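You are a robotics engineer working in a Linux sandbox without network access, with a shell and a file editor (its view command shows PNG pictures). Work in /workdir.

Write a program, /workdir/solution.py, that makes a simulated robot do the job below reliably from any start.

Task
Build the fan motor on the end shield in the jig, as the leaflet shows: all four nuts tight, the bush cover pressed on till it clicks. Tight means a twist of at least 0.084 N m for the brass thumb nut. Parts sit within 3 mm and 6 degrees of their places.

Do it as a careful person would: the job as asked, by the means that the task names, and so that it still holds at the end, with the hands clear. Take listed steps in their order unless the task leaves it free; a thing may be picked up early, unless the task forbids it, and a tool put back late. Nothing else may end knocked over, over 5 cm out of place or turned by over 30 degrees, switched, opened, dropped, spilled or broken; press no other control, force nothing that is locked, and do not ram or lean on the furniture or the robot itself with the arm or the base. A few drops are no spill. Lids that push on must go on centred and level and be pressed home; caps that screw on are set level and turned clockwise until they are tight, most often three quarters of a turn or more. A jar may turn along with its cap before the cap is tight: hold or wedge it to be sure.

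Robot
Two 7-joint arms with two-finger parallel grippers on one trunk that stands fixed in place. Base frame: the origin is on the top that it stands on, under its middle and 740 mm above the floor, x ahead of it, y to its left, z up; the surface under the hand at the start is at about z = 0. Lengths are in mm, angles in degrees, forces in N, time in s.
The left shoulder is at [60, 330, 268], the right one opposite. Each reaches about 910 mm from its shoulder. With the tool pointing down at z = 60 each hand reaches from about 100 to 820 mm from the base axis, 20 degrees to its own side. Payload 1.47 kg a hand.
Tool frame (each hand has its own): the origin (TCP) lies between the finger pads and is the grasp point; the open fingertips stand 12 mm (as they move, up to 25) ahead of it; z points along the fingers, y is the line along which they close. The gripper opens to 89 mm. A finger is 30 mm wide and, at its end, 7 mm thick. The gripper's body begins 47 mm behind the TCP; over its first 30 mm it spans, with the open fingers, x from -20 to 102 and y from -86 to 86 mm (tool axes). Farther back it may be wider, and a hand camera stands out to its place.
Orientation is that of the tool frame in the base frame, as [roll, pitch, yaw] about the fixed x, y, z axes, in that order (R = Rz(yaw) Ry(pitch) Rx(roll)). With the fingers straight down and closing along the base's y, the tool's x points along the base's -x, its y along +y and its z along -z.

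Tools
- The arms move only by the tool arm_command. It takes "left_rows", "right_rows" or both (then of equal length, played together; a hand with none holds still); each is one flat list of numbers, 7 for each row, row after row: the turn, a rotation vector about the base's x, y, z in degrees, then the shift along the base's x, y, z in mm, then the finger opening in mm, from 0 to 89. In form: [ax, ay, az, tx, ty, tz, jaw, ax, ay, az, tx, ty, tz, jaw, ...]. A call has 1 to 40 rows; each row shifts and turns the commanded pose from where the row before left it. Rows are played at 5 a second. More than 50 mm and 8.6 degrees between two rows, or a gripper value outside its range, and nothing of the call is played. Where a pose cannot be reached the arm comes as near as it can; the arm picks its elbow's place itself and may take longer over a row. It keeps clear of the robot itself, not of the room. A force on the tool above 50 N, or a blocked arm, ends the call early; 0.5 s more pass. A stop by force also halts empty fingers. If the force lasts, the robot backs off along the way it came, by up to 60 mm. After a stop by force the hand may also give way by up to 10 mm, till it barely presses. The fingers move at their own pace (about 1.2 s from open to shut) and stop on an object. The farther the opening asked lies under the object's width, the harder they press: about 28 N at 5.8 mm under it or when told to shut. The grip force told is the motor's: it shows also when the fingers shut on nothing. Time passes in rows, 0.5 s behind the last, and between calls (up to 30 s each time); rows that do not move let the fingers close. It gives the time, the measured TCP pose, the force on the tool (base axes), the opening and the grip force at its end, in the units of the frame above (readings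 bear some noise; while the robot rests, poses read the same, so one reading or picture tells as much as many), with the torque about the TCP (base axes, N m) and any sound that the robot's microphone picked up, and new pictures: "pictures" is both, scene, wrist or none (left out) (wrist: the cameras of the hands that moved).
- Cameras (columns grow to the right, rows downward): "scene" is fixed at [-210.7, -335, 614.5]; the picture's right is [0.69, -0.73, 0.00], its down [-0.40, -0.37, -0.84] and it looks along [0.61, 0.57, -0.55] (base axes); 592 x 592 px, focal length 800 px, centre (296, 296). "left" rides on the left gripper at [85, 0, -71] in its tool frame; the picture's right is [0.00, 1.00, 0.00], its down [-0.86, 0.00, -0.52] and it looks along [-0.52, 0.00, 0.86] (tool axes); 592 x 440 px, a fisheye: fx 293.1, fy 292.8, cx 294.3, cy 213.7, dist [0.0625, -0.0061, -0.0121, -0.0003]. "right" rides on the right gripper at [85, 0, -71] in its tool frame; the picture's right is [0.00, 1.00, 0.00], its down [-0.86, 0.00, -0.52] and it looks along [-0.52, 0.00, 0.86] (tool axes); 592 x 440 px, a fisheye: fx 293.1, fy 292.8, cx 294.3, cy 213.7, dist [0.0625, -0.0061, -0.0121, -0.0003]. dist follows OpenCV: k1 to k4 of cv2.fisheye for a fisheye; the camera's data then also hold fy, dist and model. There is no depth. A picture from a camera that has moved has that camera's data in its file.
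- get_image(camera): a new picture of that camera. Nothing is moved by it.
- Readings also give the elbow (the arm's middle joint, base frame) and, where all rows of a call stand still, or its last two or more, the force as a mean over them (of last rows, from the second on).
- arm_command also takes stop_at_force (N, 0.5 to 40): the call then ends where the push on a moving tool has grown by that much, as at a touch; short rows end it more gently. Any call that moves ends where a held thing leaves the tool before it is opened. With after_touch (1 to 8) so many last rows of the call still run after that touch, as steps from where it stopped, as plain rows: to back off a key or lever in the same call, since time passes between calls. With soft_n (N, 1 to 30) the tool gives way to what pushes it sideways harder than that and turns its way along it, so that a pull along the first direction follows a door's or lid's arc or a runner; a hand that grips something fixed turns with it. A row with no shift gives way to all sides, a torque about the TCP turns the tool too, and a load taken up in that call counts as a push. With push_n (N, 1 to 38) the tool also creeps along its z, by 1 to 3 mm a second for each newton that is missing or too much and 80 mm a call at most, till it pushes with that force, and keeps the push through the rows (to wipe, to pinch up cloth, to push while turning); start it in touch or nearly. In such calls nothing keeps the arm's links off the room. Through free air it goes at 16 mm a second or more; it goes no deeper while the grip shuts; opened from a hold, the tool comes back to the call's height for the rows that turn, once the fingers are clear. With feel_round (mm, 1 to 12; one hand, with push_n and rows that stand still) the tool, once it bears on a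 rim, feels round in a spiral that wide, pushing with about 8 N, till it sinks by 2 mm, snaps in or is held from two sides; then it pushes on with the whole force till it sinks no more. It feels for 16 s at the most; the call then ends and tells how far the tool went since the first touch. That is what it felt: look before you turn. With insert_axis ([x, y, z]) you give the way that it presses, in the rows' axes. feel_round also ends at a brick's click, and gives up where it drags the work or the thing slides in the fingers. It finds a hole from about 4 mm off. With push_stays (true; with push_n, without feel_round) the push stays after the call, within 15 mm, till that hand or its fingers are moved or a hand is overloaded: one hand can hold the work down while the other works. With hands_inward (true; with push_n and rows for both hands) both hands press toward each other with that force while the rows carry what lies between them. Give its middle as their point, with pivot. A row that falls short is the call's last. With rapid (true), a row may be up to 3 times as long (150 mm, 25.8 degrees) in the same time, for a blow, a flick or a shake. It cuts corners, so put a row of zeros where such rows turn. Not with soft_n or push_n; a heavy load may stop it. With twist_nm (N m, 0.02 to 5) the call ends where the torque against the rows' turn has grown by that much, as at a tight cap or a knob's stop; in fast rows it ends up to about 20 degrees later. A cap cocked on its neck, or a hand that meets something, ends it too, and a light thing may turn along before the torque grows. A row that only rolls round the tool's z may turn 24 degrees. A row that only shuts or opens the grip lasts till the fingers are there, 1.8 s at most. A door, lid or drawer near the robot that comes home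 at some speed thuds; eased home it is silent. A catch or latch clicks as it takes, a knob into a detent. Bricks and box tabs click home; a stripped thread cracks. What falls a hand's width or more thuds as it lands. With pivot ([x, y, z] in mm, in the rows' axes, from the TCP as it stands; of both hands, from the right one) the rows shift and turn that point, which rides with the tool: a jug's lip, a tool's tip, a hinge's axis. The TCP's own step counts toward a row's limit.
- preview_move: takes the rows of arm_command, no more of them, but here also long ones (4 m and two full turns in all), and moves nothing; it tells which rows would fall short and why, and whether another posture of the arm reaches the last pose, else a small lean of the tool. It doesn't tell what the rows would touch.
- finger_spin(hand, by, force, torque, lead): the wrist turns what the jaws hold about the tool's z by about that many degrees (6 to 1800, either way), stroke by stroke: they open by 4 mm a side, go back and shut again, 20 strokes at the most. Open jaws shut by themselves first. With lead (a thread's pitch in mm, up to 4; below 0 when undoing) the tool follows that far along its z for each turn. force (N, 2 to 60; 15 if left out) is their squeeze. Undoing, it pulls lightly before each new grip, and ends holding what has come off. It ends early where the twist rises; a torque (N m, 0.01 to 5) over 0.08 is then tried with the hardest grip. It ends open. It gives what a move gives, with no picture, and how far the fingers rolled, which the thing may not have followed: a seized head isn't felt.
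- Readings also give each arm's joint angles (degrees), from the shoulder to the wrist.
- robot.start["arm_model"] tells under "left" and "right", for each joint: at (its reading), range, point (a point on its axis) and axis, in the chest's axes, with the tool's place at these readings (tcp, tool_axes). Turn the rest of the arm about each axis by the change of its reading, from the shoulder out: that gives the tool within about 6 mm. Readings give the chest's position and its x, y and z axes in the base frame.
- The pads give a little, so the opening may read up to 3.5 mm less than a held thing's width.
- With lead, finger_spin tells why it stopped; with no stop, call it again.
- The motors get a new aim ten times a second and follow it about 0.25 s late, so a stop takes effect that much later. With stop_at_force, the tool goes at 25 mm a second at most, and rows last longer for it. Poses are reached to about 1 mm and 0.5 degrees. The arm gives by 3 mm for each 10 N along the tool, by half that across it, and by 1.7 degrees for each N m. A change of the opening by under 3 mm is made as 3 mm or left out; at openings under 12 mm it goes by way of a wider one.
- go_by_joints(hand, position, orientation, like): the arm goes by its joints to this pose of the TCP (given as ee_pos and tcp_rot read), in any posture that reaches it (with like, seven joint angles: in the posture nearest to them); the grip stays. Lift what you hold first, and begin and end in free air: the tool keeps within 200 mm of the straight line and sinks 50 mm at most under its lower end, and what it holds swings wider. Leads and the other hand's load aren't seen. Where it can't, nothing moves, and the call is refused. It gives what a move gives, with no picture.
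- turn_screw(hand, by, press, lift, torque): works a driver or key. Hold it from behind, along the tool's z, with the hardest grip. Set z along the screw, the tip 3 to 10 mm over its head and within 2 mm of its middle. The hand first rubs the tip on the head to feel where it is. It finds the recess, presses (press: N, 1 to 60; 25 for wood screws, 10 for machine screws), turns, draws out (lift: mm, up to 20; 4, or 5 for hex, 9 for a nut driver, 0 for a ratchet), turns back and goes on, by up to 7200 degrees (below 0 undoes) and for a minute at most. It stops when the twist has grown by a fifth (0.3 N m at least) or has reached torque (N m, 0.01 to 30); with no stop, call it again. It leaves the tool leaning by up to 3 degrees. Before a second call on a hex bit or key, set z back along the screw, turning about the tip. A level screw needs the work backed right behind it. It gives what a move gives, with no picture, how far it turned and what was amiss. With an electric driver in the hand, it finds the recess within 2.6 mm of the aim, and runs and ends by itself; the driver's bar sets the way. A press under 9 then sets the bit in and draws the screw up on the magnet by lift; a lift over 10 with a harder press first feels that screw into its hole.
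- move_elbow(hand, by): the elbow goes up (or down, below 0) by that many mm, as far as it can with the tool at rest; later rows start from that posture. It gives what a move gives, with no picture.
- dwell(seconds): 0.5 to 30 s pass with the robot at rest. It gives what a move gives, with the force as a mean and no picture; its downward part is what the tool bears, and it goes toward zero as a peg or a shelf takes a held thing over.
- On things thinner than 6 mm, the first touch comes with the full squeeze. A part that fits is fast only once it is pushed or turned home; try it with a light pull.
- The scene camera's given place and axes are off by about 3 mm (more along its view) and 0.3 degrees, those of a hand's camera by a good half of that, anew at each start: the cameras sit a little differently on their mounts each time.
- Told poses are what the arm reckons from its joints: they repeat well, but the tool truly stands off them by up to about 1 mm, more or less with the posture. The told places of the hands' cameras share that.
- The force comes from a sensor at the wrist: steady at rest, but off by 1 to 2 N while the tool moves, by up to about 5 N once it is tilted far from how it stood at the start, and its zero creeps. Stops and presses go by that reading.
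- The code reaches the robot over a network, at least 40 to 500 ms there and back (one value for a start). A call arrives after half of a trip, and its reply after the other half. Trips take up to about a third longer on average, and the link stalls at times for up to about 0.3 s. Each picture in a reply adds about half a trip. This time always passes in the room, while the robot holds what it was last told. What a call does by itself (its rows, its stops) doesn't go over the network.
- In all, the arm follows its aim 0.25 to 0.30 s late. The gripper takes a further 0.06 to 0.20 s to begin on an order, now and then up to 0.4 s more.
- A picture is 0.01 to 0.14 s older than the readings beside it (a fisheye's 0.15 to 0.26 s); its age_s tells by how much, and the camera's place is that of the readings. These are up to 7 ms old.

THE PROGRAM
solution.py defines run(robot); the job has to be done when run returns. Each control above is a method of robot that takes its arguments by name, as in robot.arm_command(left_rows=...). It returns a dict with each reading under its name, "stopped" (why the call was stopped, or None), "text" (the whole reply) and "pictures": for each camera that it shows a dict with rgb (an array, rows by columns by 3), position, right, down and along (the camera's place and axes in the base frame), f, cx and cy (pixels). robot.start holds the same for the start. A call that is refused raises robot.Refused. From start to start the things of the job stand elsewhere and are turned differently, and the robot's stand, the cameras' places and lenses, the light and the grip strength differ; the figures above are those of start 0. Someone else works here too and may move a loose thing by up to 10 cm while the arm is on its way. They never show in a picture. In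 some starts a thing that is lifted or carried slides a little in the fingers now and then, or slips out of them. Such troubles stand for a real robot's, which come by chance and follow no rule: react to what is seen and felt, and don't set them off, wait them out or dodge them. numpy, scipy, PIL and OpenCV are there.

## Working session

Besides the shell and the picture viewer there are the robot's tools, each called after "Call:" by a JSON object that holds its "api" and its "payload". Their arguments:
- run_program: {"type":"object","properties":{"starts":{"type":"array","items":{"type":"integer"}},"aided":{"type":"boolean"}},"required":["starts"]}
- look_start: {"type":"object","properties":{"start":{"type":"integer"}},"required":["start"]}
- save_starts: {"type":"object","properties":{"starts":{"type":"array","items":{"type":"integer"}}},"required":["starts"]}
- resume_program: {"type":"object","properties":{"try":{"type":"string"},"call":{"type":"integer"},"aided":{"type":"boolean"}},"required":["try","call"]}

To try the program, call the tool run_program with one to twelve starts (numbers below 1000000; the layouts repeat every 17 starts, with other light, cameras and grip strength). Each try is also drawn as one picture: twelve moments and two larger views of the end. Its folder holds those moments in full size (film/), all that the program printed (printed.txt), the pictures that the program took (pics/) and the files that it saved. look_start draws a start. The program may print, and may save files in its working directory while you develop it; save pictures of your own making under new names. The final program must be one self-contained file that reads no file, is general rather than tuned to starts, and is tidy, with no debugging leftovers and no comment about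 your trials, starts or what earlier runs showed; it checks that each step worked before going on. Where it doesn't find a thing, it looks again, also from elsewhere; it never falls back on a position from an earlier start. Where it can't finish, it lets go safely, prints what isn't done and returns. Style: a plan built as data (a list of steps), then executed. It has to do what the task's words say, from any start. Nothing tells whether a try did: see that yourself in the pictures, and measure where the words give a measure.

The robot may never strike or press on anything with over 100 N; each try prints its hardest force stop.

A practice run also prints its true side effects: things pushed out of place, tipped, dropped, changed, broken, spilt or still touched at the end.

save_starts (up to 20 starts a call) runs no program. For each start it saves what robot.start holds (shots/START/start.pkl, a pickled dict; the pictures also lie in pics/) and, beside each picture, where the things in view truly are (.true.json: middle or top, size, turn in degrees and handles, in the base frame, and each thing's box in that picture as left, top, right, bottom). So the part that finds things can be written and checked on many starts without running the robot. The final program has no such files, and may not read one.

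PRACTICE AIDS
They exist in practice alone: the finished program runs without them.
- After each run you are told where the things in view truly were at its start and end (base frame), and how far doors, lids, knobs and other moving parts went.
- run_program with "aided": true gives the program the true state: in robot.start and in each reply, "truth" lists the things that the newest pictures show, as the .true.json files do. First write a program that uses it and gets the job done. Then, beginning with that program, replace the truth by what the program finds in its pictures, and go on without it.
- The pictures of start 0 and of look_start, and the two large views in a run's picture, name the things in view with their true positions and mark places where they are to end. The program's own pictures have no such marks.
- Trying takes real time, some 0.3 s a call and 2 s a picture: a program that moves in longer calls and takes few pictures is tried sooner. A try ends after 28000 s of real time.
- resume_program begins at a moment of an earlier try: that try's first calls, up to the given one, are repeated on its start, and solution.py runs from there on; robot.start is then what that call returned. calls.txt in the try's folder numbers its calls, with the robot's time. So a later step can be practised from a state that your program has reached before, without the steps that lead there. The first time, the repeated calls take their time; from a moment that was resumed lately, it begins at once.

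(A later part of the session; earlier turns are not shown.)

Call:
{"api": "run_program", "payload": {"starts": [0,1,2,3,4,5,6,7], "aided": true}}

```text
start 0: the program crashed; ended at 3051 s after 1749 calls; force stops 1, the hardest at 87 N; side effects: none; picture: runs/047_start0/film.png
truly, at the start (base frame, mm): bronze bush middle [481.0, 313.0, 7.0], turned 42.0 degrees; felt oil ring middle [420.0, 539.0, 23.0], turned -90.0 degrees; bronze bush middle [218.0, 439.0, 7.0], turned -13.0 degrees; felt oil ring middle [420.0, 484.0, 23.0], turned -90.0 degrees; wound stator middle [295.0, 611.0, 21.0], turned -144.0 degrees; cage rotor middle [201.0, 354.0, 50.0], turned -20.0 degrees; blue spacer middle [472.0, 206.0, 6.0], turned 69.0 degrees; red fibre washer middle [420.0, 429.0, 22.0], turned -90.0 degrees; front end shield middle [356.0, 47.0, 13.0], turned 53.0 degrees; white shaft collar middle [365.0, 139.0, 8.0], turned 116.0 degrees; box capacitor middle [362.0, 429.0, 16.0], turned -116.0 degrees; brass thumb nut middle [435.0, -57.0, 7.0], turned 103.0 degrees; brass thumb nut middle [231.0, -35.0, 7.0], turned 96.0 degrees; brass thumb nut middle [286.0, 140.0, 7.0], turned 2.0 degrees; brass thumb nut middle [83.0, 137.0, 7.0], turned -33.0 degrees; black bush cover middle [174.0, 169.0, 8.0], turned -139.0 degrees
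truly, at the end (base frame, mm): bronze bush middle [481.0, 313.0, 7.0], turned 42.0 degrees; felt oil ring middle [420.0, 539.0, 23.0], turned -90.0 degrees; bronze bush middle [218.0, 439.0, 7.0], turned -13.0 degrees; felt oil ring middle [335.0, 317.0, 27.0], turned 159.0 degrees; wound stator middle [295.0, 611.0, 21.0], turned -144.0 degrees; cage rotor middle [201.0, 354.0, 50.0], turned -20.0 degrees; blue spacer middle [472.0, 206.0, 6.0], turned 69.0 degrees; red fibre washer middle [419.0, 318.0, 2.0], turned -33.0 degrees; front end shield middle [369.0, -38.0, 13.0], turned 130.0 degrees; white shaft collar middle [359.0, 129.0, 8.0], turned -24.0 degrees; box capacitor middle [362.0, 429.0, 16.0], turned -116.0 degrees; brass thumb nut middle [435.0, -57.0, 7.0], turned 103.0 degrees; brass thumb nut middle [231.0, -35.0, 7.0], turned 96.0 degrees; brass thumb nut middle [286.0, 140.0, 7.0], turned 2.0 degrees; brass thumb nut middle [83.0, 137.0, 7.0], turned -33.0 degrees; black bush cover middle [181.0, -94.0, 8.0], turned 136.0 degrees
over cover  => HELD tilt 0 off [-0. -1.  0.] 0
over front shield jig[  13. -359.   13.] tilt 180 => HELD tilt 0 off [ 1. -0. -0.] 0
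bar washer jig[124. 196.  10.] tilt 0 => HELD tilt 0 off [ 0.  0. -0.] 1
plate collar jig[ 58. -56.  28.] tilt 0 => HELD tilt 0 off [ 0. -1.  0.] 0
plate felt ring jig[35. 53. 27.] tilt 19 => FAILED the felt ring is not to be seen 0
Traceback (most recent call last):
  File "solution.py", line 1853, in run
    raise SystemError('end of probe')
SystemError: end of probe

start 1: the program crashed; ended at 1513 s after 1137 calls; force stops 0; side effects: none; picture: runs/047_start1/film.png
truly, at the start (base frame, mm): bronze bush middle [259.0, -176.0, 7.0], turned 9.0 degrees; felt oil ring middle [370.0, 289.0, 23.0], turned -90.0 degrees; bronze bush middle [225.0, -99.0, 7.0], turned 45.0 degrees; felt oil ring middle [370.0, 234.0, 23.0], turned -90.0 degrees; wound stator middle [278.0, 166.0, 21.0], turned -69.0 degrees; cage rotor middle [109.0, 252.0, 50.0], turned -158.0 degrees; blue spacer middle [431.0, 240.0, 6.0], turned -87.0 degrees; red fibre washer middle [370.0, 179.0, 22.0], turned -90.0 degrees; front end shield middle [131.0, 88.0, 13.0], turned 136.0 degrees; white shaft collar middle [398.0, -253.0, 8.0], turned -118.0 degrees; box capacitor middle [385.0, 29.0, 16.0], turned -172.0 degrees; brass thumb nut middle [233.0, -334.0, 7.0], turned 111.0 degrees; brass thumb nut middle [408.0, 91.0, 7.0], turned -76.0 degrees; brass thumb nut middle [315.0, -213.0, 7.0], turned -156.0 degrees; brass thumb nut middle [355.0, 90.0, 7.0], turned -79.0 degrees; black bush cover middle [191.0, -152.0, 8.0], turned -108.0 degrees
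truly, at the end (base frame, mm): bronze bush middle [259.0, -176.0, 7.0], turned 9.0 degrees; felt oil ring middle [370.0, 289.0, 23.0], turned -90.0 degrees; bronze bush middle [225.0, -99.0, 7.0], turned 45.0 degrees; felt oil ring middle [368.0, -37.0, 3.0], turned -38.0 degrees; wound stator middle [278.0, 166.0, 21.0], turned -69.0 degrees; cage rotor middle [109.0, 252.0, 50.0], turned -158.0 degrees; blue spacer middle [431.0, 240.0, 6.0], turned -87.0 degrees; red fibre washer middle [370.0, 182.0, 24.0], turned -88.0 degrees; front end shield middle [131.0, 88.0, 13.0], turned 136.0 degrees; white shaft collar middle [398.0, -253.0, 8.0], turned -118.0 degrees; box capacitor middle [385.0, 29.0, 16.0], turned -172.0 degrees; brass thumb nut middle [233.0, -334.0, 7.0], turned 111.0 degrees; brass thumb nut middle [408.0, 91.0, 7.0], turned -76.0 degrees; brass thumb nut middle [315.0, -213.0, 7.0], turned -156.0 degrees; brass thumb nut middle [224.0, 121.0, 9.0], turned 10.0 degrees; black bush cover middle [431.0, 480.0, 8.0], turned -164.0 degrees
over cover  => HELD tilt 0 off [-0. -0.  1.] 0
over front shield ? => FAILED probe cannot overturn 0
bar felt ring jig[119. 145.  11.] tilt 0 => HELD tilt 0 off [-1.  0.  0.] 0
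plate nut jig[ -3. -59.  29.] tilt 0 => HELD tilt 0 off [-1.  1. -0.] 0
plate nut jig[32. 50. 29.] tilt 0 => HELD tilt 0 off [ 0. -0.  0.] 0
Traceback (most recent call last):
  File "solution.py", line 1853, in run
    raise SystemError('end of probe')
SystemError: end of probe

start 2: the program crashed; ended at 6592 s after 3942 calls; force stops 0; side effects: none; picture: runs/047_start2/film.png
truly, at the start (base frame, mm): bronze bush middle [322.0, 382.0, 7.0], turned -69.0 degrees; felt oil ring middle [420.0, 339.0, 23.0], turned -90.0 degrees; bronze bush middle [491.0, 391.0, 7.0], turned 141.0 degrees; felt oil ring middle [420.0, 284.0, 23.0], turned -90.0 degrees; wound stator middle [436.0, 69.0, 21.0], turned -165.0 degrees; cage rotor middle [339.0, 226.0, 15.0], turned -179.0 degrees; blue spacer middle [517.0, 350.0, 6.0], turned -153.0 degrees; red fibre washer middle [420.0, 229.0, 22.0], turned -90.0 degrees; front end shield middle [107.0, 8.0, 13.0], turned 52.0 degrees; white shaft collar middle [238.0, -68.0, 8.0], turned 18.0 degrees; box capacitor middle [124.0, -205.0, 16.0], turned 14.0 degrees; brass thumb nut middle [342.0, -97.0, 7.0], turned -132.0 degrees; brass thumb nut middle [279.0, -152.0, 7.0], turned -180.0 degrees; brass thumb nut middle [474.0, -109.0, 7.0], turned 55.0 degrees; brass thumb nut middle [400.0, -132.0, 7.0], turned 98.0 degrees; black bush cover middle [290.0, -235.0, 8.0], turned 8.0 degrees
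truly, at the end (base frame, mm): bronze bush middle [322.0, 382.0, 7.0], turned -69.0 degrees; felt oil ring middle [420.0, 339.0, 23.0], turned -90.0 degrees; bronze bush middle [491.0, 391.0, 7.0], turned 141.0 degrees; felt oil ring middle [414.0, 278.0, 20.0], turned -51.0 degrees; wound stator middle [436.0, 69.0, 21.0], turned -165.0 degrees; cage rotor middle [339.0, 226.0, 15.0], turned -179.0 degrees; blue spacer middle [517.0, 350.0, 6.0], turned -153.0 degrees; red fibre washer middle [357.0, 450.0, 2.0], turned -12.0 degrees; front end shield middle [406.0, 530.0, 13.0], turned 30.0 degrees; white shaft collar middle [238.0, -68.0, 8.0], turned 18.0 degrees; box capacitor middle [124.0, -205.0, 16.0], turned 14.0 degrees; brass thumb nut middle [356.0, -2.0, 29.0], turned -148.0 degrees; brass thumb nut middle [279.0, -152.0, 7.0], turned -180.0 degrees; brass thumb nut middle [474.0, -109.0, 7.0], turned 55.0 degrees; brass thumb nut middle [400.0, -132.0, 7.0], turned 98.0 degrees; black bush cover middle [349.0, 108.0, 32.0], turned 133.0 degrees
over cover  => HELD tilt 0 off [ 1. -0. -0.] 0
over front shield  => HELD tilt 0 off [-0.  0.  1.] 0
bar washer jig[123. 247.  10.] tilt 0 => HELD tilt 0 off [ 0.  0. -0.] 1
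plate cover jig[48. 44. 32.] tilt 16 => FAILED the cover is not to be seen 0
plate nut jig[ 56. -66.  29.] tilt 0 => FAILED gave up 5
Traceback (most recent call last):
  File "solution.py", line 1853, in run
    raise SystemError('end of probe')
SystemError: end of probe

start 3: the program crashed; ended at 1237 s after 919 calls; force stops 0; side effects: none; picture: runs/047_start3/film.png
truly, at the start (base frame, mm): bronze bush middle [418.0, 159.0, 7.0], turned -42.0 degrees; felt oil ring middle [370.0, 489.0, 23.0], turned -97.0 degrees; bronze bush middle [175.0, 231.0, 7.0], turned -97.0 degrees; felt oil ring middle [370.0, 434.0, 23.0], turned -90.0 degrees; wound stator middle [462.0, 530.0, 21.0], turned 55.0 degrees; cage rotor middle [310.0, 473.0, 50.0], turned 69.0 degrees; blue spacer middle [416.0, 230.0, 6.0], turned -9.0 degrees; red fibre washer middle [370.0, 379.0, 22.0], turned -90.0 degrees; front end shield middle [238.0, 379.0, 13.0], turned -115.0 degrees; white shaft collar middle [259.0, 80.0, 8.0], turned 109.0 degrees; box capacitor middle [253.0, 33.0, 16.0], turned 31.0 degrees; brass thumb nut middle [393.0, 318.0, 7.0], turned -94.0 degrees; brass thumb nut middle [303.0, 86.0, 7.0], turned -172.0 degrees; brass thumb nut middle [102.0, 183.0, 7.0], turned -143.0 degrees; brass thumb nut middle [387.0, 67.0, 7.0], turned -97.0 degrees; black bush cover middle [396.0, -84.0, 8.0], turned 48.0 degrees
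truly, at the end (base frame, mm): bronze bush middle [418.0, 159.0, 7.0], turned -42.0 degrees; felt oil ring middle [370.0, 489.0, 23.0], turned -97.0 degrees; bronze bush middle [175.0, 231.0, 7.0], turned -97.0 degrees; wound stator middle [462.0, 530.0, 21.0], turned 55.0 degrees; cage rotor middle [310.0, 473.0, 50.0], turned 69.0 degrees; blue spacer middle [416.0, 230.0, 6.0], turned -9.0 degrees; red fibre washer middle [317.0, 23.0, 2.0], turned 138.0 degrees; front end shield middle [248.0, 683.0, 13.0], turned 152.0 degrees; white shaft collar middle [259.0, 80.0, 8.0], turned 109.0 degrees; box capacitor middle [253.0, 33.0, 16.0], turned 31.0 degrees; brass thumb nut middle [393.0, 318.0, 7.0], turned -94.0 degrees; brass thumb nut middle [303.0, 86.0, 7.0], turned -172.0 degrees; brass thumb nut middle [102.0, 183.0, 7.0], turned -143.0 degrees; brass thumb nut middle [387.0, 67.0, 7.0], turned -97.0 degrees; black bush cover middle [174.0, 74.0, 8.0], turned -109.0 degrees; rear end shield middle [264.0, 214.0, 58.0], turned -90.0 degrees
over cover  => HELD tilt 0 off [-0. -0. -0.] 0
over front shield  => HELD tilt 0 off [ 0. -1.  0.] 0
bar washer jig[117. 185.  10.] tilt 180 => HELD tilt 179 off [1. 2. 1.] 0
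plate cover jig[18. 62. 28.] tilt 0 => HELD tilt 0 off [-0. -1. -0.] 0
plate washer  => HELD tilt 180 off [ 0. -1. -0.] 0
Traceback (most recent call last):
  File "solution.py", line 1853, in run
    raise SystemError('end of probe')
SystemError: end of probe

start 4: the program crashed; ended at 1575 s after 983 calls; force stops 0; side effects: none; picture: runs/047_start4/film.png
truly, at the start (base frame, mm): bronze bush middle [273.0, -5.0, 7.0], turned -133.0 degrees; felt oil ring middle [607.0, 297.0, 23.0], turned -135.0 degrees; bronze bush middle [209.0, 166.0, 7.0], turned -156.0 degrees; felt oil ring middle [568.0, 258.0, 23.0], turned -135.0 degrees; wound stator middle [506.0, 472.0, 21.0], turned 52.0 degrees; cage rotor middle [420.0, 327.0, 16.0], turned 135.0 degrees; blue spacer middle [459.0, 154.0, 6.0], turned -65.0 degrees; red fibre washer middle [530.0, 219.0, 22.0], turned -135.0 degrees; front end shield middle [62.0, 179.0, 13.0], turned 89.0 degrees; white shaft collar middle [242.0, -52.0, 8.0], turned -75.0 degrees; box capacitor middle [198.0, 76.0, 16.0], turned -178.0 degrees; brass thumb nut middle [476.0, 252.0, 7.0], turned -118.0 degrees; brass thumb nut middle [234.0, 227.0, 7.0], turned -22.0 degrees; brass thumb nut middle [372.0, 299.0, 7.0], turned -13.0 degrees; brass thumb nut middle [168.0, -112.0, 7.0], turned -21.0 degrees; black bush cover middle [416.0, 116.0, 8.0], turned -31.0 degrees
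truly, at the end (base frame, mm): bronze bush middle [273.0, -5.0, 7.0], turned -133.0 degrees; felt oil ring middle [607.0, 297.0, 23.0], turned -135.0 degrees; bronze bush middle [209.0, 166.0, 7.0], turned -156.0 degrees; felt oil ring middle [568.0, 257.0, 23.0], turned -136.0 degrees; wound stator middle [506.0, 472.0, 21.0], turned 52.0 degrees; cage rotor middle [420.0, 327.0, 16.0], turned 135.0 degrees; blue spacer middle [240.0, 116.0, 6.0], turned 69.0 degrees; red fibre washer middle [448.0, 426.0, 2.0], turned -121.0 degrees; front end shield middle [511.0, 590.0, 13.0], turned -60.0 degrees; white shaft collar middle [242.0, -52.0, 8.0], turned -75.0 degrees; box capacitor middle [198.0, 76.0, 16.0], turned -178.0 degrees; brass thumb nut middle [369.0, 233.0, 29.0], turned 142.0 degrees; brass thumb nut middle [375.0, 576.0, 9.0], turned -127.0 degrees; brass thumb nut middle [378.0, 408.0, 7.0], turned -76.0 degrees; brass thumb nut middle [168.0, -112.0, 7.0], turned -21.0 degrees; black bush cover middle [406.0, 530.0, 8.0], turned 105.0 degrees
over cover  => HELD tilt 0 off [-1. -1. -0.] 0
over front shield jig[-223.  388.   13.] tilt 180 => HELD tilt 0 off [ 0. -0. -0.] 0
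bar washer jig[123. 247.  10.] tilt 0 => HELD tilt 0 off [-0. -0.  0.] 0
plate spacer jig[ 13. -51.  26.] tilt 0 => HELD tilt 0 off [ 0. -1.  1.] 0
plate nut jig[-3. 62. 29.] tilt 0 jig[-114.  144.    7.] tilt 90 => HELD tilt 0 off [ 1. -0. -0.] 0
Traceback (most recent call last):
  File "solution.py", line 1853, in run
    raise SystemError('end of probe')
SystemError: end of probe

start 5: the program crashed; ended at 1878 s after 1451 calls; force stops 0; side effects: none; picture: runs/047_start5/film.png
truly, at the start (base frame, mm): bronze bush middle [197.0, 215.0, 7.0], turned 33.0 degrees; felt oil ring middle [607.0, 297.0, 23.0], turned -135.0 degrees; bronze bush middle [627.0, 440.0, 7.0], turned -36.0 degrees; felt oil ring middle [568.0, 258.0, 23.0], turned -135.0 degrees; wound stator middle [255.0, 329.0, 21.0], turned 17.0 degrees; cage rotor middle [480.0, 141.0, 50.0], turned -92.0 degrees; blue spacer middle [552.0, 489.0, 6.0], turned 67.0 degrees; red fibre washer middle [530.0, 219.0, 22.0], turned -135.0 degrees; front end shield middle [172.0, 68.0, 13.0], turned 59.0 degrees; white shaft collar middle [366.0, 79.0, 8.0], turned 50.0 degrees; box capacitor middle [300.0, -7.0, 16.0], turned -82.0 degrees; brass thumb nut middle [386.0, 269.0, 7.0], turned 110.0 degrees; brass thumb nut middle [120.0, 31.0, 7.0], turned -150.0 degrees; brass thumb nut middle [143.0, -90.0, 7.0], turned 62.0 degrees; brass thumb nut middle [271.0, -64.0, 7.0], turned -167.0 degrees; black bush cover middle [379.0, 20.0, 8.0], turned -9.0 degrees
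truly, at the end (base frame, mm): bronze bush middle [197.0, 215.0, 7.0], turned 33.0 degrees; felt oil ring middle [608.0, 297.0, 23.0], turned -135.0 degrees; bronze bush middle [627.0, 440.0, 7.0], turned -36.0 degrees; felt oil ring middle [592.0, 277.0, 11.0], turned -150.0 degrees; wound stator middle [255.0, 329.0, 21.0], turned 17.0 degrees; cage rotor middle [480.0, 141.0, 50.0], turned -92.0 degrees; blue spacer middle [552.0, 489.0, 6.0], turned 67.0 degrees; red fibre washer middle [266.0, 85.0, 2.0], turned -116.0 degrees; front end shield middle [172.0, 68.0, 13.0], turned 59.0 degrees; white shaft collar middle [366.0, 79.0, 8.0], turned 50.0 degrees; box capacitor middle [300.0, -7.0, 16.0], turned -82.0 degrees; brass thumb nut middle [386.0, 269.0, 7.0], turned 110.0 degrees; brass thumb nut middle [120.0, 31.0, 7.0], turned -150.0 degrees; brass thumb nut middle [143.0, -90.0, 7.0], turned 62.0 degrees; brass thumb nut middle [271.0, -64.0, 7.0], turned -167.0 degrees; black bush cover middle [420.0, 318.0, 8.0], turned -172.0 degrees
over cover ? => FAILED the fingers did not close on the cover 0
over front shield ? => FAILED probe cannot overturn 0
bar felt ring jig[123. 251.  11.] tilt 0 => FAILED the felt ring is not to be seen 0
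plate cover jig[32. 61. 28.] tilt 0 => HELD tilt 0 off [-0.  0.  0.] 0
plate washer jig[ 43. -52.  22.] tilt 0 => HELD tilt 0 off [0. 1. 0.] 1
Traceback (most recent call last):
  File "solution.py", line 1853, in run
    raise SystemError('end of probe')
SystemError: end of probe

start 6: the program crashed; ended at 3063 s after 1945 calls; force stops 0; side effects: none; picture: runs/047_start6/film.png
truly, at the start (base frame, mm): bronze bush middle [246.0, 181.0, 7.0], turned 135.0 degrees; felt oil ring middle [320.0, 339.0, 23.0], turned -90.0 degrees; bronze bush middle [-37.0, 288.0, 7.0], turned -179.0 degrees; felt oil ring middle [320.0, 284.0, 23.0], turned -90.0 degrees; wound stator middle [287.0, 442.0, 21.0], turned -37.0 degrees; cage rotor middle [-4.0, 102.0, 50.0], turned 7.0 degrees; blue spacer middle [203.0, 186.0, 6.0], turned -71.0 degrees; red fibre washer middle [320.0, 229.0, 22.0], turned -90.0 degrees; front end shield middle [129.0, -58.0, 13.0], turned -83.0 degrees; white shaft collar middle [333.0, -43.0, 8.0], turned 19.0 degrees; box capacitor middle [58.0, 89.0, 16.0], turned 138.0 degrees; brass thumb nut middle [165.0, -322.0, 7.0], turned 144.0 degrees; brass thumb nut middle [287.0, -161.0, 7.0], turned 94.0 degrees; brass thumb nut middle [150.0, 189.0, 7.0], turned 145.0 degrees; brass thumb nut middle [245.0, -139.0, 7.0], turned -129.0 degrees; black bush cover middle [398.0, -236.0, 8.0], turned -165.0 degrees
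truly, at the end (base frame, mm): bronze bush middle [246.0, 181.0, 7.0], turned 135.0 degrees; felt oil ring middle [158.0, 117.0, 27.0], turned -122.0 degrees; bronze bush middle [-37.0, 288.0, 7.0], turned -179.0 degrees; felt oil ring middle [323.0, 256.0, 11.0], turned -105.0 degrees; wound stator middle [287.0, 442.0, 21.0], turned -37.0 degrees; cage rotor middle [-4.0, 102.0, 50.0], turned 7.0 degrees; blue spacer middle [203.0, 186.0, 6.0], turned -71.0 degrees; red fibre washer middle [319.0, 26.0, 2.0], turned -79.0 degrees; front end shield middle [487.0, -224.0, 13.0], turned 104.0 degrees; white shaft collar middle [333.0, -43.0, 8.0], turned 19.0 degrees; box capacitor middle [58.0, 89.0, 16.0], turned 138.0 degrees; brass thumb nut middle [165.0, -322.0, 7.0], turned 144.0 degrees; brass thumb nut middle [287.0, -161.0, 7.0], turned 94.0 degrees; brass thumb nut middle [150.0, 189.0, 7.0], turned 145.0 degrees; brass thumb nut middle [245.0, -139.0, 7.0], turned -129.0 degrees; black bush cover middle [419.0, -293.0, 8.0], turned -61.0 degrees
over cover jig[ 240. -373.    8.] tilt 0 => HELD tilt 0 off [-0.  0. -0.] 0
over front shield jig[ 252. -290.   13.] tilt 180 => HELD tilt 0 off [-1. -0. -0.] 0
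bar felt ring jig[122. 194.  11.] tilt 0 => FAILED the felt ring is not to be seen 0
plate felt ring jig[-42.  53.  27.] tilt 20 jig[122. 194.  11.] tilt 0 => FAILED the felt ring is not to be seen 0
plate washer  => HELD tilt 180 off [0. 0. 0.] 0
Traceback (most recent call last):
  File "solution.py", line 1853, in run
    raise SystemError('end of probe')
SystemError: end of probe

start 7: the program crashed; ended at 1775 s after 1288 calls; force stops 0; side effects: none; picture: runs/047_start7/film.png
truly, at the start (base frame, mm): bronze bush middle [246.0, 417.0, 7.0], turned 166.0 degrees; felt oil ring middle [420.0, 439.0, 23.0], turned -90.0 degrees; bronze bush middle [268.0, 9.0, 7.0], turned 23.0 degrees; felt oil ring middle [420.0, 384.0, 23.0], turned -90.0 degrees; wound stator middle [427.0, 62.0, 21.0], turned -81.0 degrees; cage rotor middle [289.0, 375.0, 50.0], turned 83.0 degrees; blue spacer middle [438.0, 536.0, 6.0], turned 16.0 degrees; red fibre washer middle [420.0, 329.0, 22.0], turned -90.0 degrees; front end shield middle [203.0, 264.0, 13.0], turned -100.0 degrees; white shaft collar middle [317.0, -34.0, 8.0], turned 126.0 degrees; box capacitor middle [370.0, -11.0, 16.0], turned -77.0 degrees; brass thumb nut middle [400.0, 203.0, 7.0], turned 30.0 degrees; brass thumb nut middle [199.0, -216.0, 7.0], turned 101.0 degrees; brass thumb nut middle [537.0, -90.0, 7.0], turned -115.0 degrees; brass thumb nut middle [217.0, 37.0, 7.0], turned -149.0 degrees; black bush cover middle [155.0, 189.0, 8.0], turned 25.0 degrees
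truly, at the end (base frame, mm): bronze bush middle [246.0, 417.0, 7.0], turned 166.0 degrees; felt oil ring middle [420.0, 439.0, 23.0], turned -90.0 degrees; bronze bush middle [268.0, 9.0, 7.0], turned 23.0 degrees; felt oil ring middle [420.0, 384.0, 23.0], turned -89.0 degrees; wound stator middle [427.0, 62.0, 21.0], turned -81.0 degrees; cage rotor middle [289.0, 375.0, 50.0], turned 83.0 degrees; blue spacer middle [438.0, 536.0, 6.0], turned 16.0 degrees; red fibre washer middle [420.0, 329.0, 22.0], turned -90.0 degrees; front end shield middle [338.0, 618.0, 13.0], turned 136.0 degrees; white shaft collar middle [317.0, -34.0, 8.0], turned 126.0 degrees; box capacitor middle [370.0, -11.0, 16.0], turned -77.0 degrees; brass thumb nut middle [441.0, 214.0, 7.0], turned 162.0 degrees; brass thumb nut middle [199.0, -216.0, 7.0], turned 101.0 degrees; brass thumb nut middle [537.0, -90.0, 7.0], turned -115.0 degrees; brass thumb nut middle [291.0, 54.0, 9.0], turned 2.0 degrees; black bush cover middle [175.0, 73.0, 8.0], turned -107.0 degrees
over cover  => HELD tilt 0 off [ 0. -0.  0.] 0
over front shield jig[ 40. 426.  13.] tilt 180 => HELD tilt 0 off [ 1. -0. -0.] 1
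bar felt ring ? => FAILED the fingers did not close on the felt ring 0
plate nut jig[ -9. -57.  29.] tilt 0 => HELD tilt 0 off [ 0. -0. -0.] 0
plate cover jig[56. 63. 28.] tilt 0 => HELD tilt 0 off [1. 0. 0.] 0
Traceback (most recent call last):
  File "solution.py", line 1853, in run
    raise SystemError('end of probe')
SystemError: end of probe
```

```bash
cd /workdir; f=runs/047_start0/log.txt; n=$(grep -n "was stopped" $f | head -1 | cut -d: -f1); sed -n "$((n-14)),$((n+22))p" $f | cut -c1-330; echo; grep -A16 "PROBE 2 bar" runs/047_start7/log.txt | cut -c1-250; grep -B8 "RESULT bar" runs/047_start7/log.txt | cut -c1-250
```

```text
PROBE 2 bar felt ring call 332
  . 335 513s l 1r j39 [338.1 617.4  79. ] F [-0.4  0.2  0.1] w 38.9 0.1 e-3/-0
  . 337 515s l go_by_joints [419.3 384.6  80.5] F [-0.4  0.  -0.2] w 38.9 0.1 e0/-0
  . 338 516s l 2r j39 picture=wrist [419.2 385.5  80.5] F [-0.6 -0.2 -0.4] w 38.9 0.0 e0/-0
 INSPECT felt ring@[419.2 385.6  22.9] ax[0.0, 0.0, 1.0] yaw0 -> felt ring@[419.8 384.1  22.9] ax[0.0, 0.0, 1.0] yaw0 score 0.97 TRUE [420.0, 384.0, 23.0] yaw -90.0 tilt 0 z [20.0, 26.0]
  . 341 520s l go_by_joints [419.4 384.2  80.5] F [-0.2 -0.3  0.1] w 38.9 0.0 e-5/2
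  . 342 521s l 2r j39 picture=wrist [419.4 384.2  80.5] F [-0.1 -0.4  0. ] w 38.9 0.0 e-5/2
 INSPECT felt ring@[419.8 384.1  22.9] ax[0.0, 0.0, 1.0] yaw0 -> felt ring@[419.4 384.4  22.9] ax[0.0, 0.0, 1.0] yaw0 score 0.90 TRUE [420.0, 384.0, 23.0] yaw -90.0 tilt 0 z [20.0, 26.0]
 TAKE l use felt ring@[419.4 384.4  22.9] ax[0.0, 0.0, 1.0] yaw0 [  9. 363.  44.  66.   0.] > [-35. 291.  53.  35.   0.]
  . 345 525s l go_by_joints [419.8 384.2  81. ] F [-0.5  0.  -0.1] w 38.9 0.0 e2/-1
  . 346 527s l 10r j39 stop_at=5 [419.  383.8  44. ] F [-0.4 -0.7  0.4] w 38.9 0.0 e2/0
  . 347 529s l 1r j25 [420.1 383.6  44.2] F [ 1.6 -1.6 -0.6] w 23.2 21.9 e2/-0 stopped in row 1 (left hand): the held thing left the tool; the commanded pose is now the measured one
  . 348 530s l 3r j25 [420.1 383.7  44.1] F [ 0.7 -0.6 -0.4] w 23.6 22.0 e2/-0
  . 349 532s l 1r j39 [420.1 383.7  44.1] F [-0.2 -0.3 -0.2] w 38.9 0.1 e2/-0
  . 350 533s l 5r j39 [419.6 384.7  80.8] F [-0.4  0.1  0. ] w 38.9 0.2 e2/-1
RESULT bar felt ring ? => FAILED the fingers did not close on the felt ring []
PROBE 8 plate nut call 350
 INSPECT felt ring@[419.8 384.1  22.9] ax[0.0, 0.0, 1.0] yaw0 -> felt ring@[419.4 384.4  22.9] ax[0.0, 0.0, 1.0] yaw0 score 0.90 TRUE [420.0, 384.0, 23.0] yaw -90.0 tilt 0 z [20.0, 26.0]
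 TAKE l use felt ring@[419.4 384.4  22.9] ax[0.0, 0.0, 1.0] yaw0 [  9. 363.  44.  66.   0.] > [-35. 291.  53.  35.   0.]
  . 345 525s l go_by_joints [419.8 384.2  81. ] F [-0.5  0.  -0.1] w 38.9 0.0 e2/-1
  . 346 527s l 10r j39 stop_at=5 [419.  383.8  44. ] F [-0.4 -0.7  0.4] w 38.9 0.0 e2/0
  . 347 529s l 1r j25 [420.1 383.6  44.2] F [ 1.6 -1.6 -0.6] w 23.2 21.9 e2/-0 stopped in row 1 (left hand): the held thing left the tool; the commanded pose is now the measured one
  . 348 530s l 3r j25 [420.1 383.7  44.1] F [ 0.7 -0.6 -0.4] w 23.6 22.0 e2/-0
  . 349 532s l 1r j39 [420.1 383.7  44.1] F [-0.2 -0.3 -0.2] w 38.9 0.1 e2/-0
  . 350 533s l 5r j39 [419.6 384.7  80.8] F [-0.4  0.1  0. ] w 38.9 0.2 e2/-1
RESULT bar felt ring ? => FAILED the fingers did not close on the felt ring []sed: invalid option -- '1'
Usage: sed [OPTION]... {script-only-if-no-other-script} [input-file]...

  -n, --quiet, --silent
                 suppress automatic printing of pattern space
      --debug
                 annotate program execution
  -e script, --expression=script
                 add the script to the commands to be executed
  -f script-file, --file=script-file
                 add the contents of script-file to the commands to be executed
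  --follow-symlinks
                 follow symlinks when processing in place
  -i[SUFFIX], --in-place[=SUFFIX]
                 edit files in place (makes backup if SUFFIX supplied)
  -l N, --line-length=N
                 specify the desired line-wrap length for the 'l' command
  --posix
                 disable all GNU extensions.
  -E, -r, --regexp-extended
                 use extended regular expressions in the script
                 (for portability use POSIX -E).
  -s, --separate
                 consider files as separate rather than as a single,
                 continuous long stream.
      --sandbox
                 operate in sandbox mode (disable e/r/w commands).
  -u, --unbuffered
                 load minimal amounts of data from the input files and flush
                 the output buffers more often
  -z, --null-data
                 separate lines by NUL characters
      --help     display this help and exit
      --version  output version information and exit

If no -e, --expression, -f, or --file option is given, then the first
non-option argument is taken as the sed script to interpret.  All
remaining arguments are names of input files; if no input files are
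specified, then the standard input is read.

GNU sed home page: <https://www.gnu.org/software/sed/>.
General help using GNU software: <https://www.gnu.org/gethelp/>.
```

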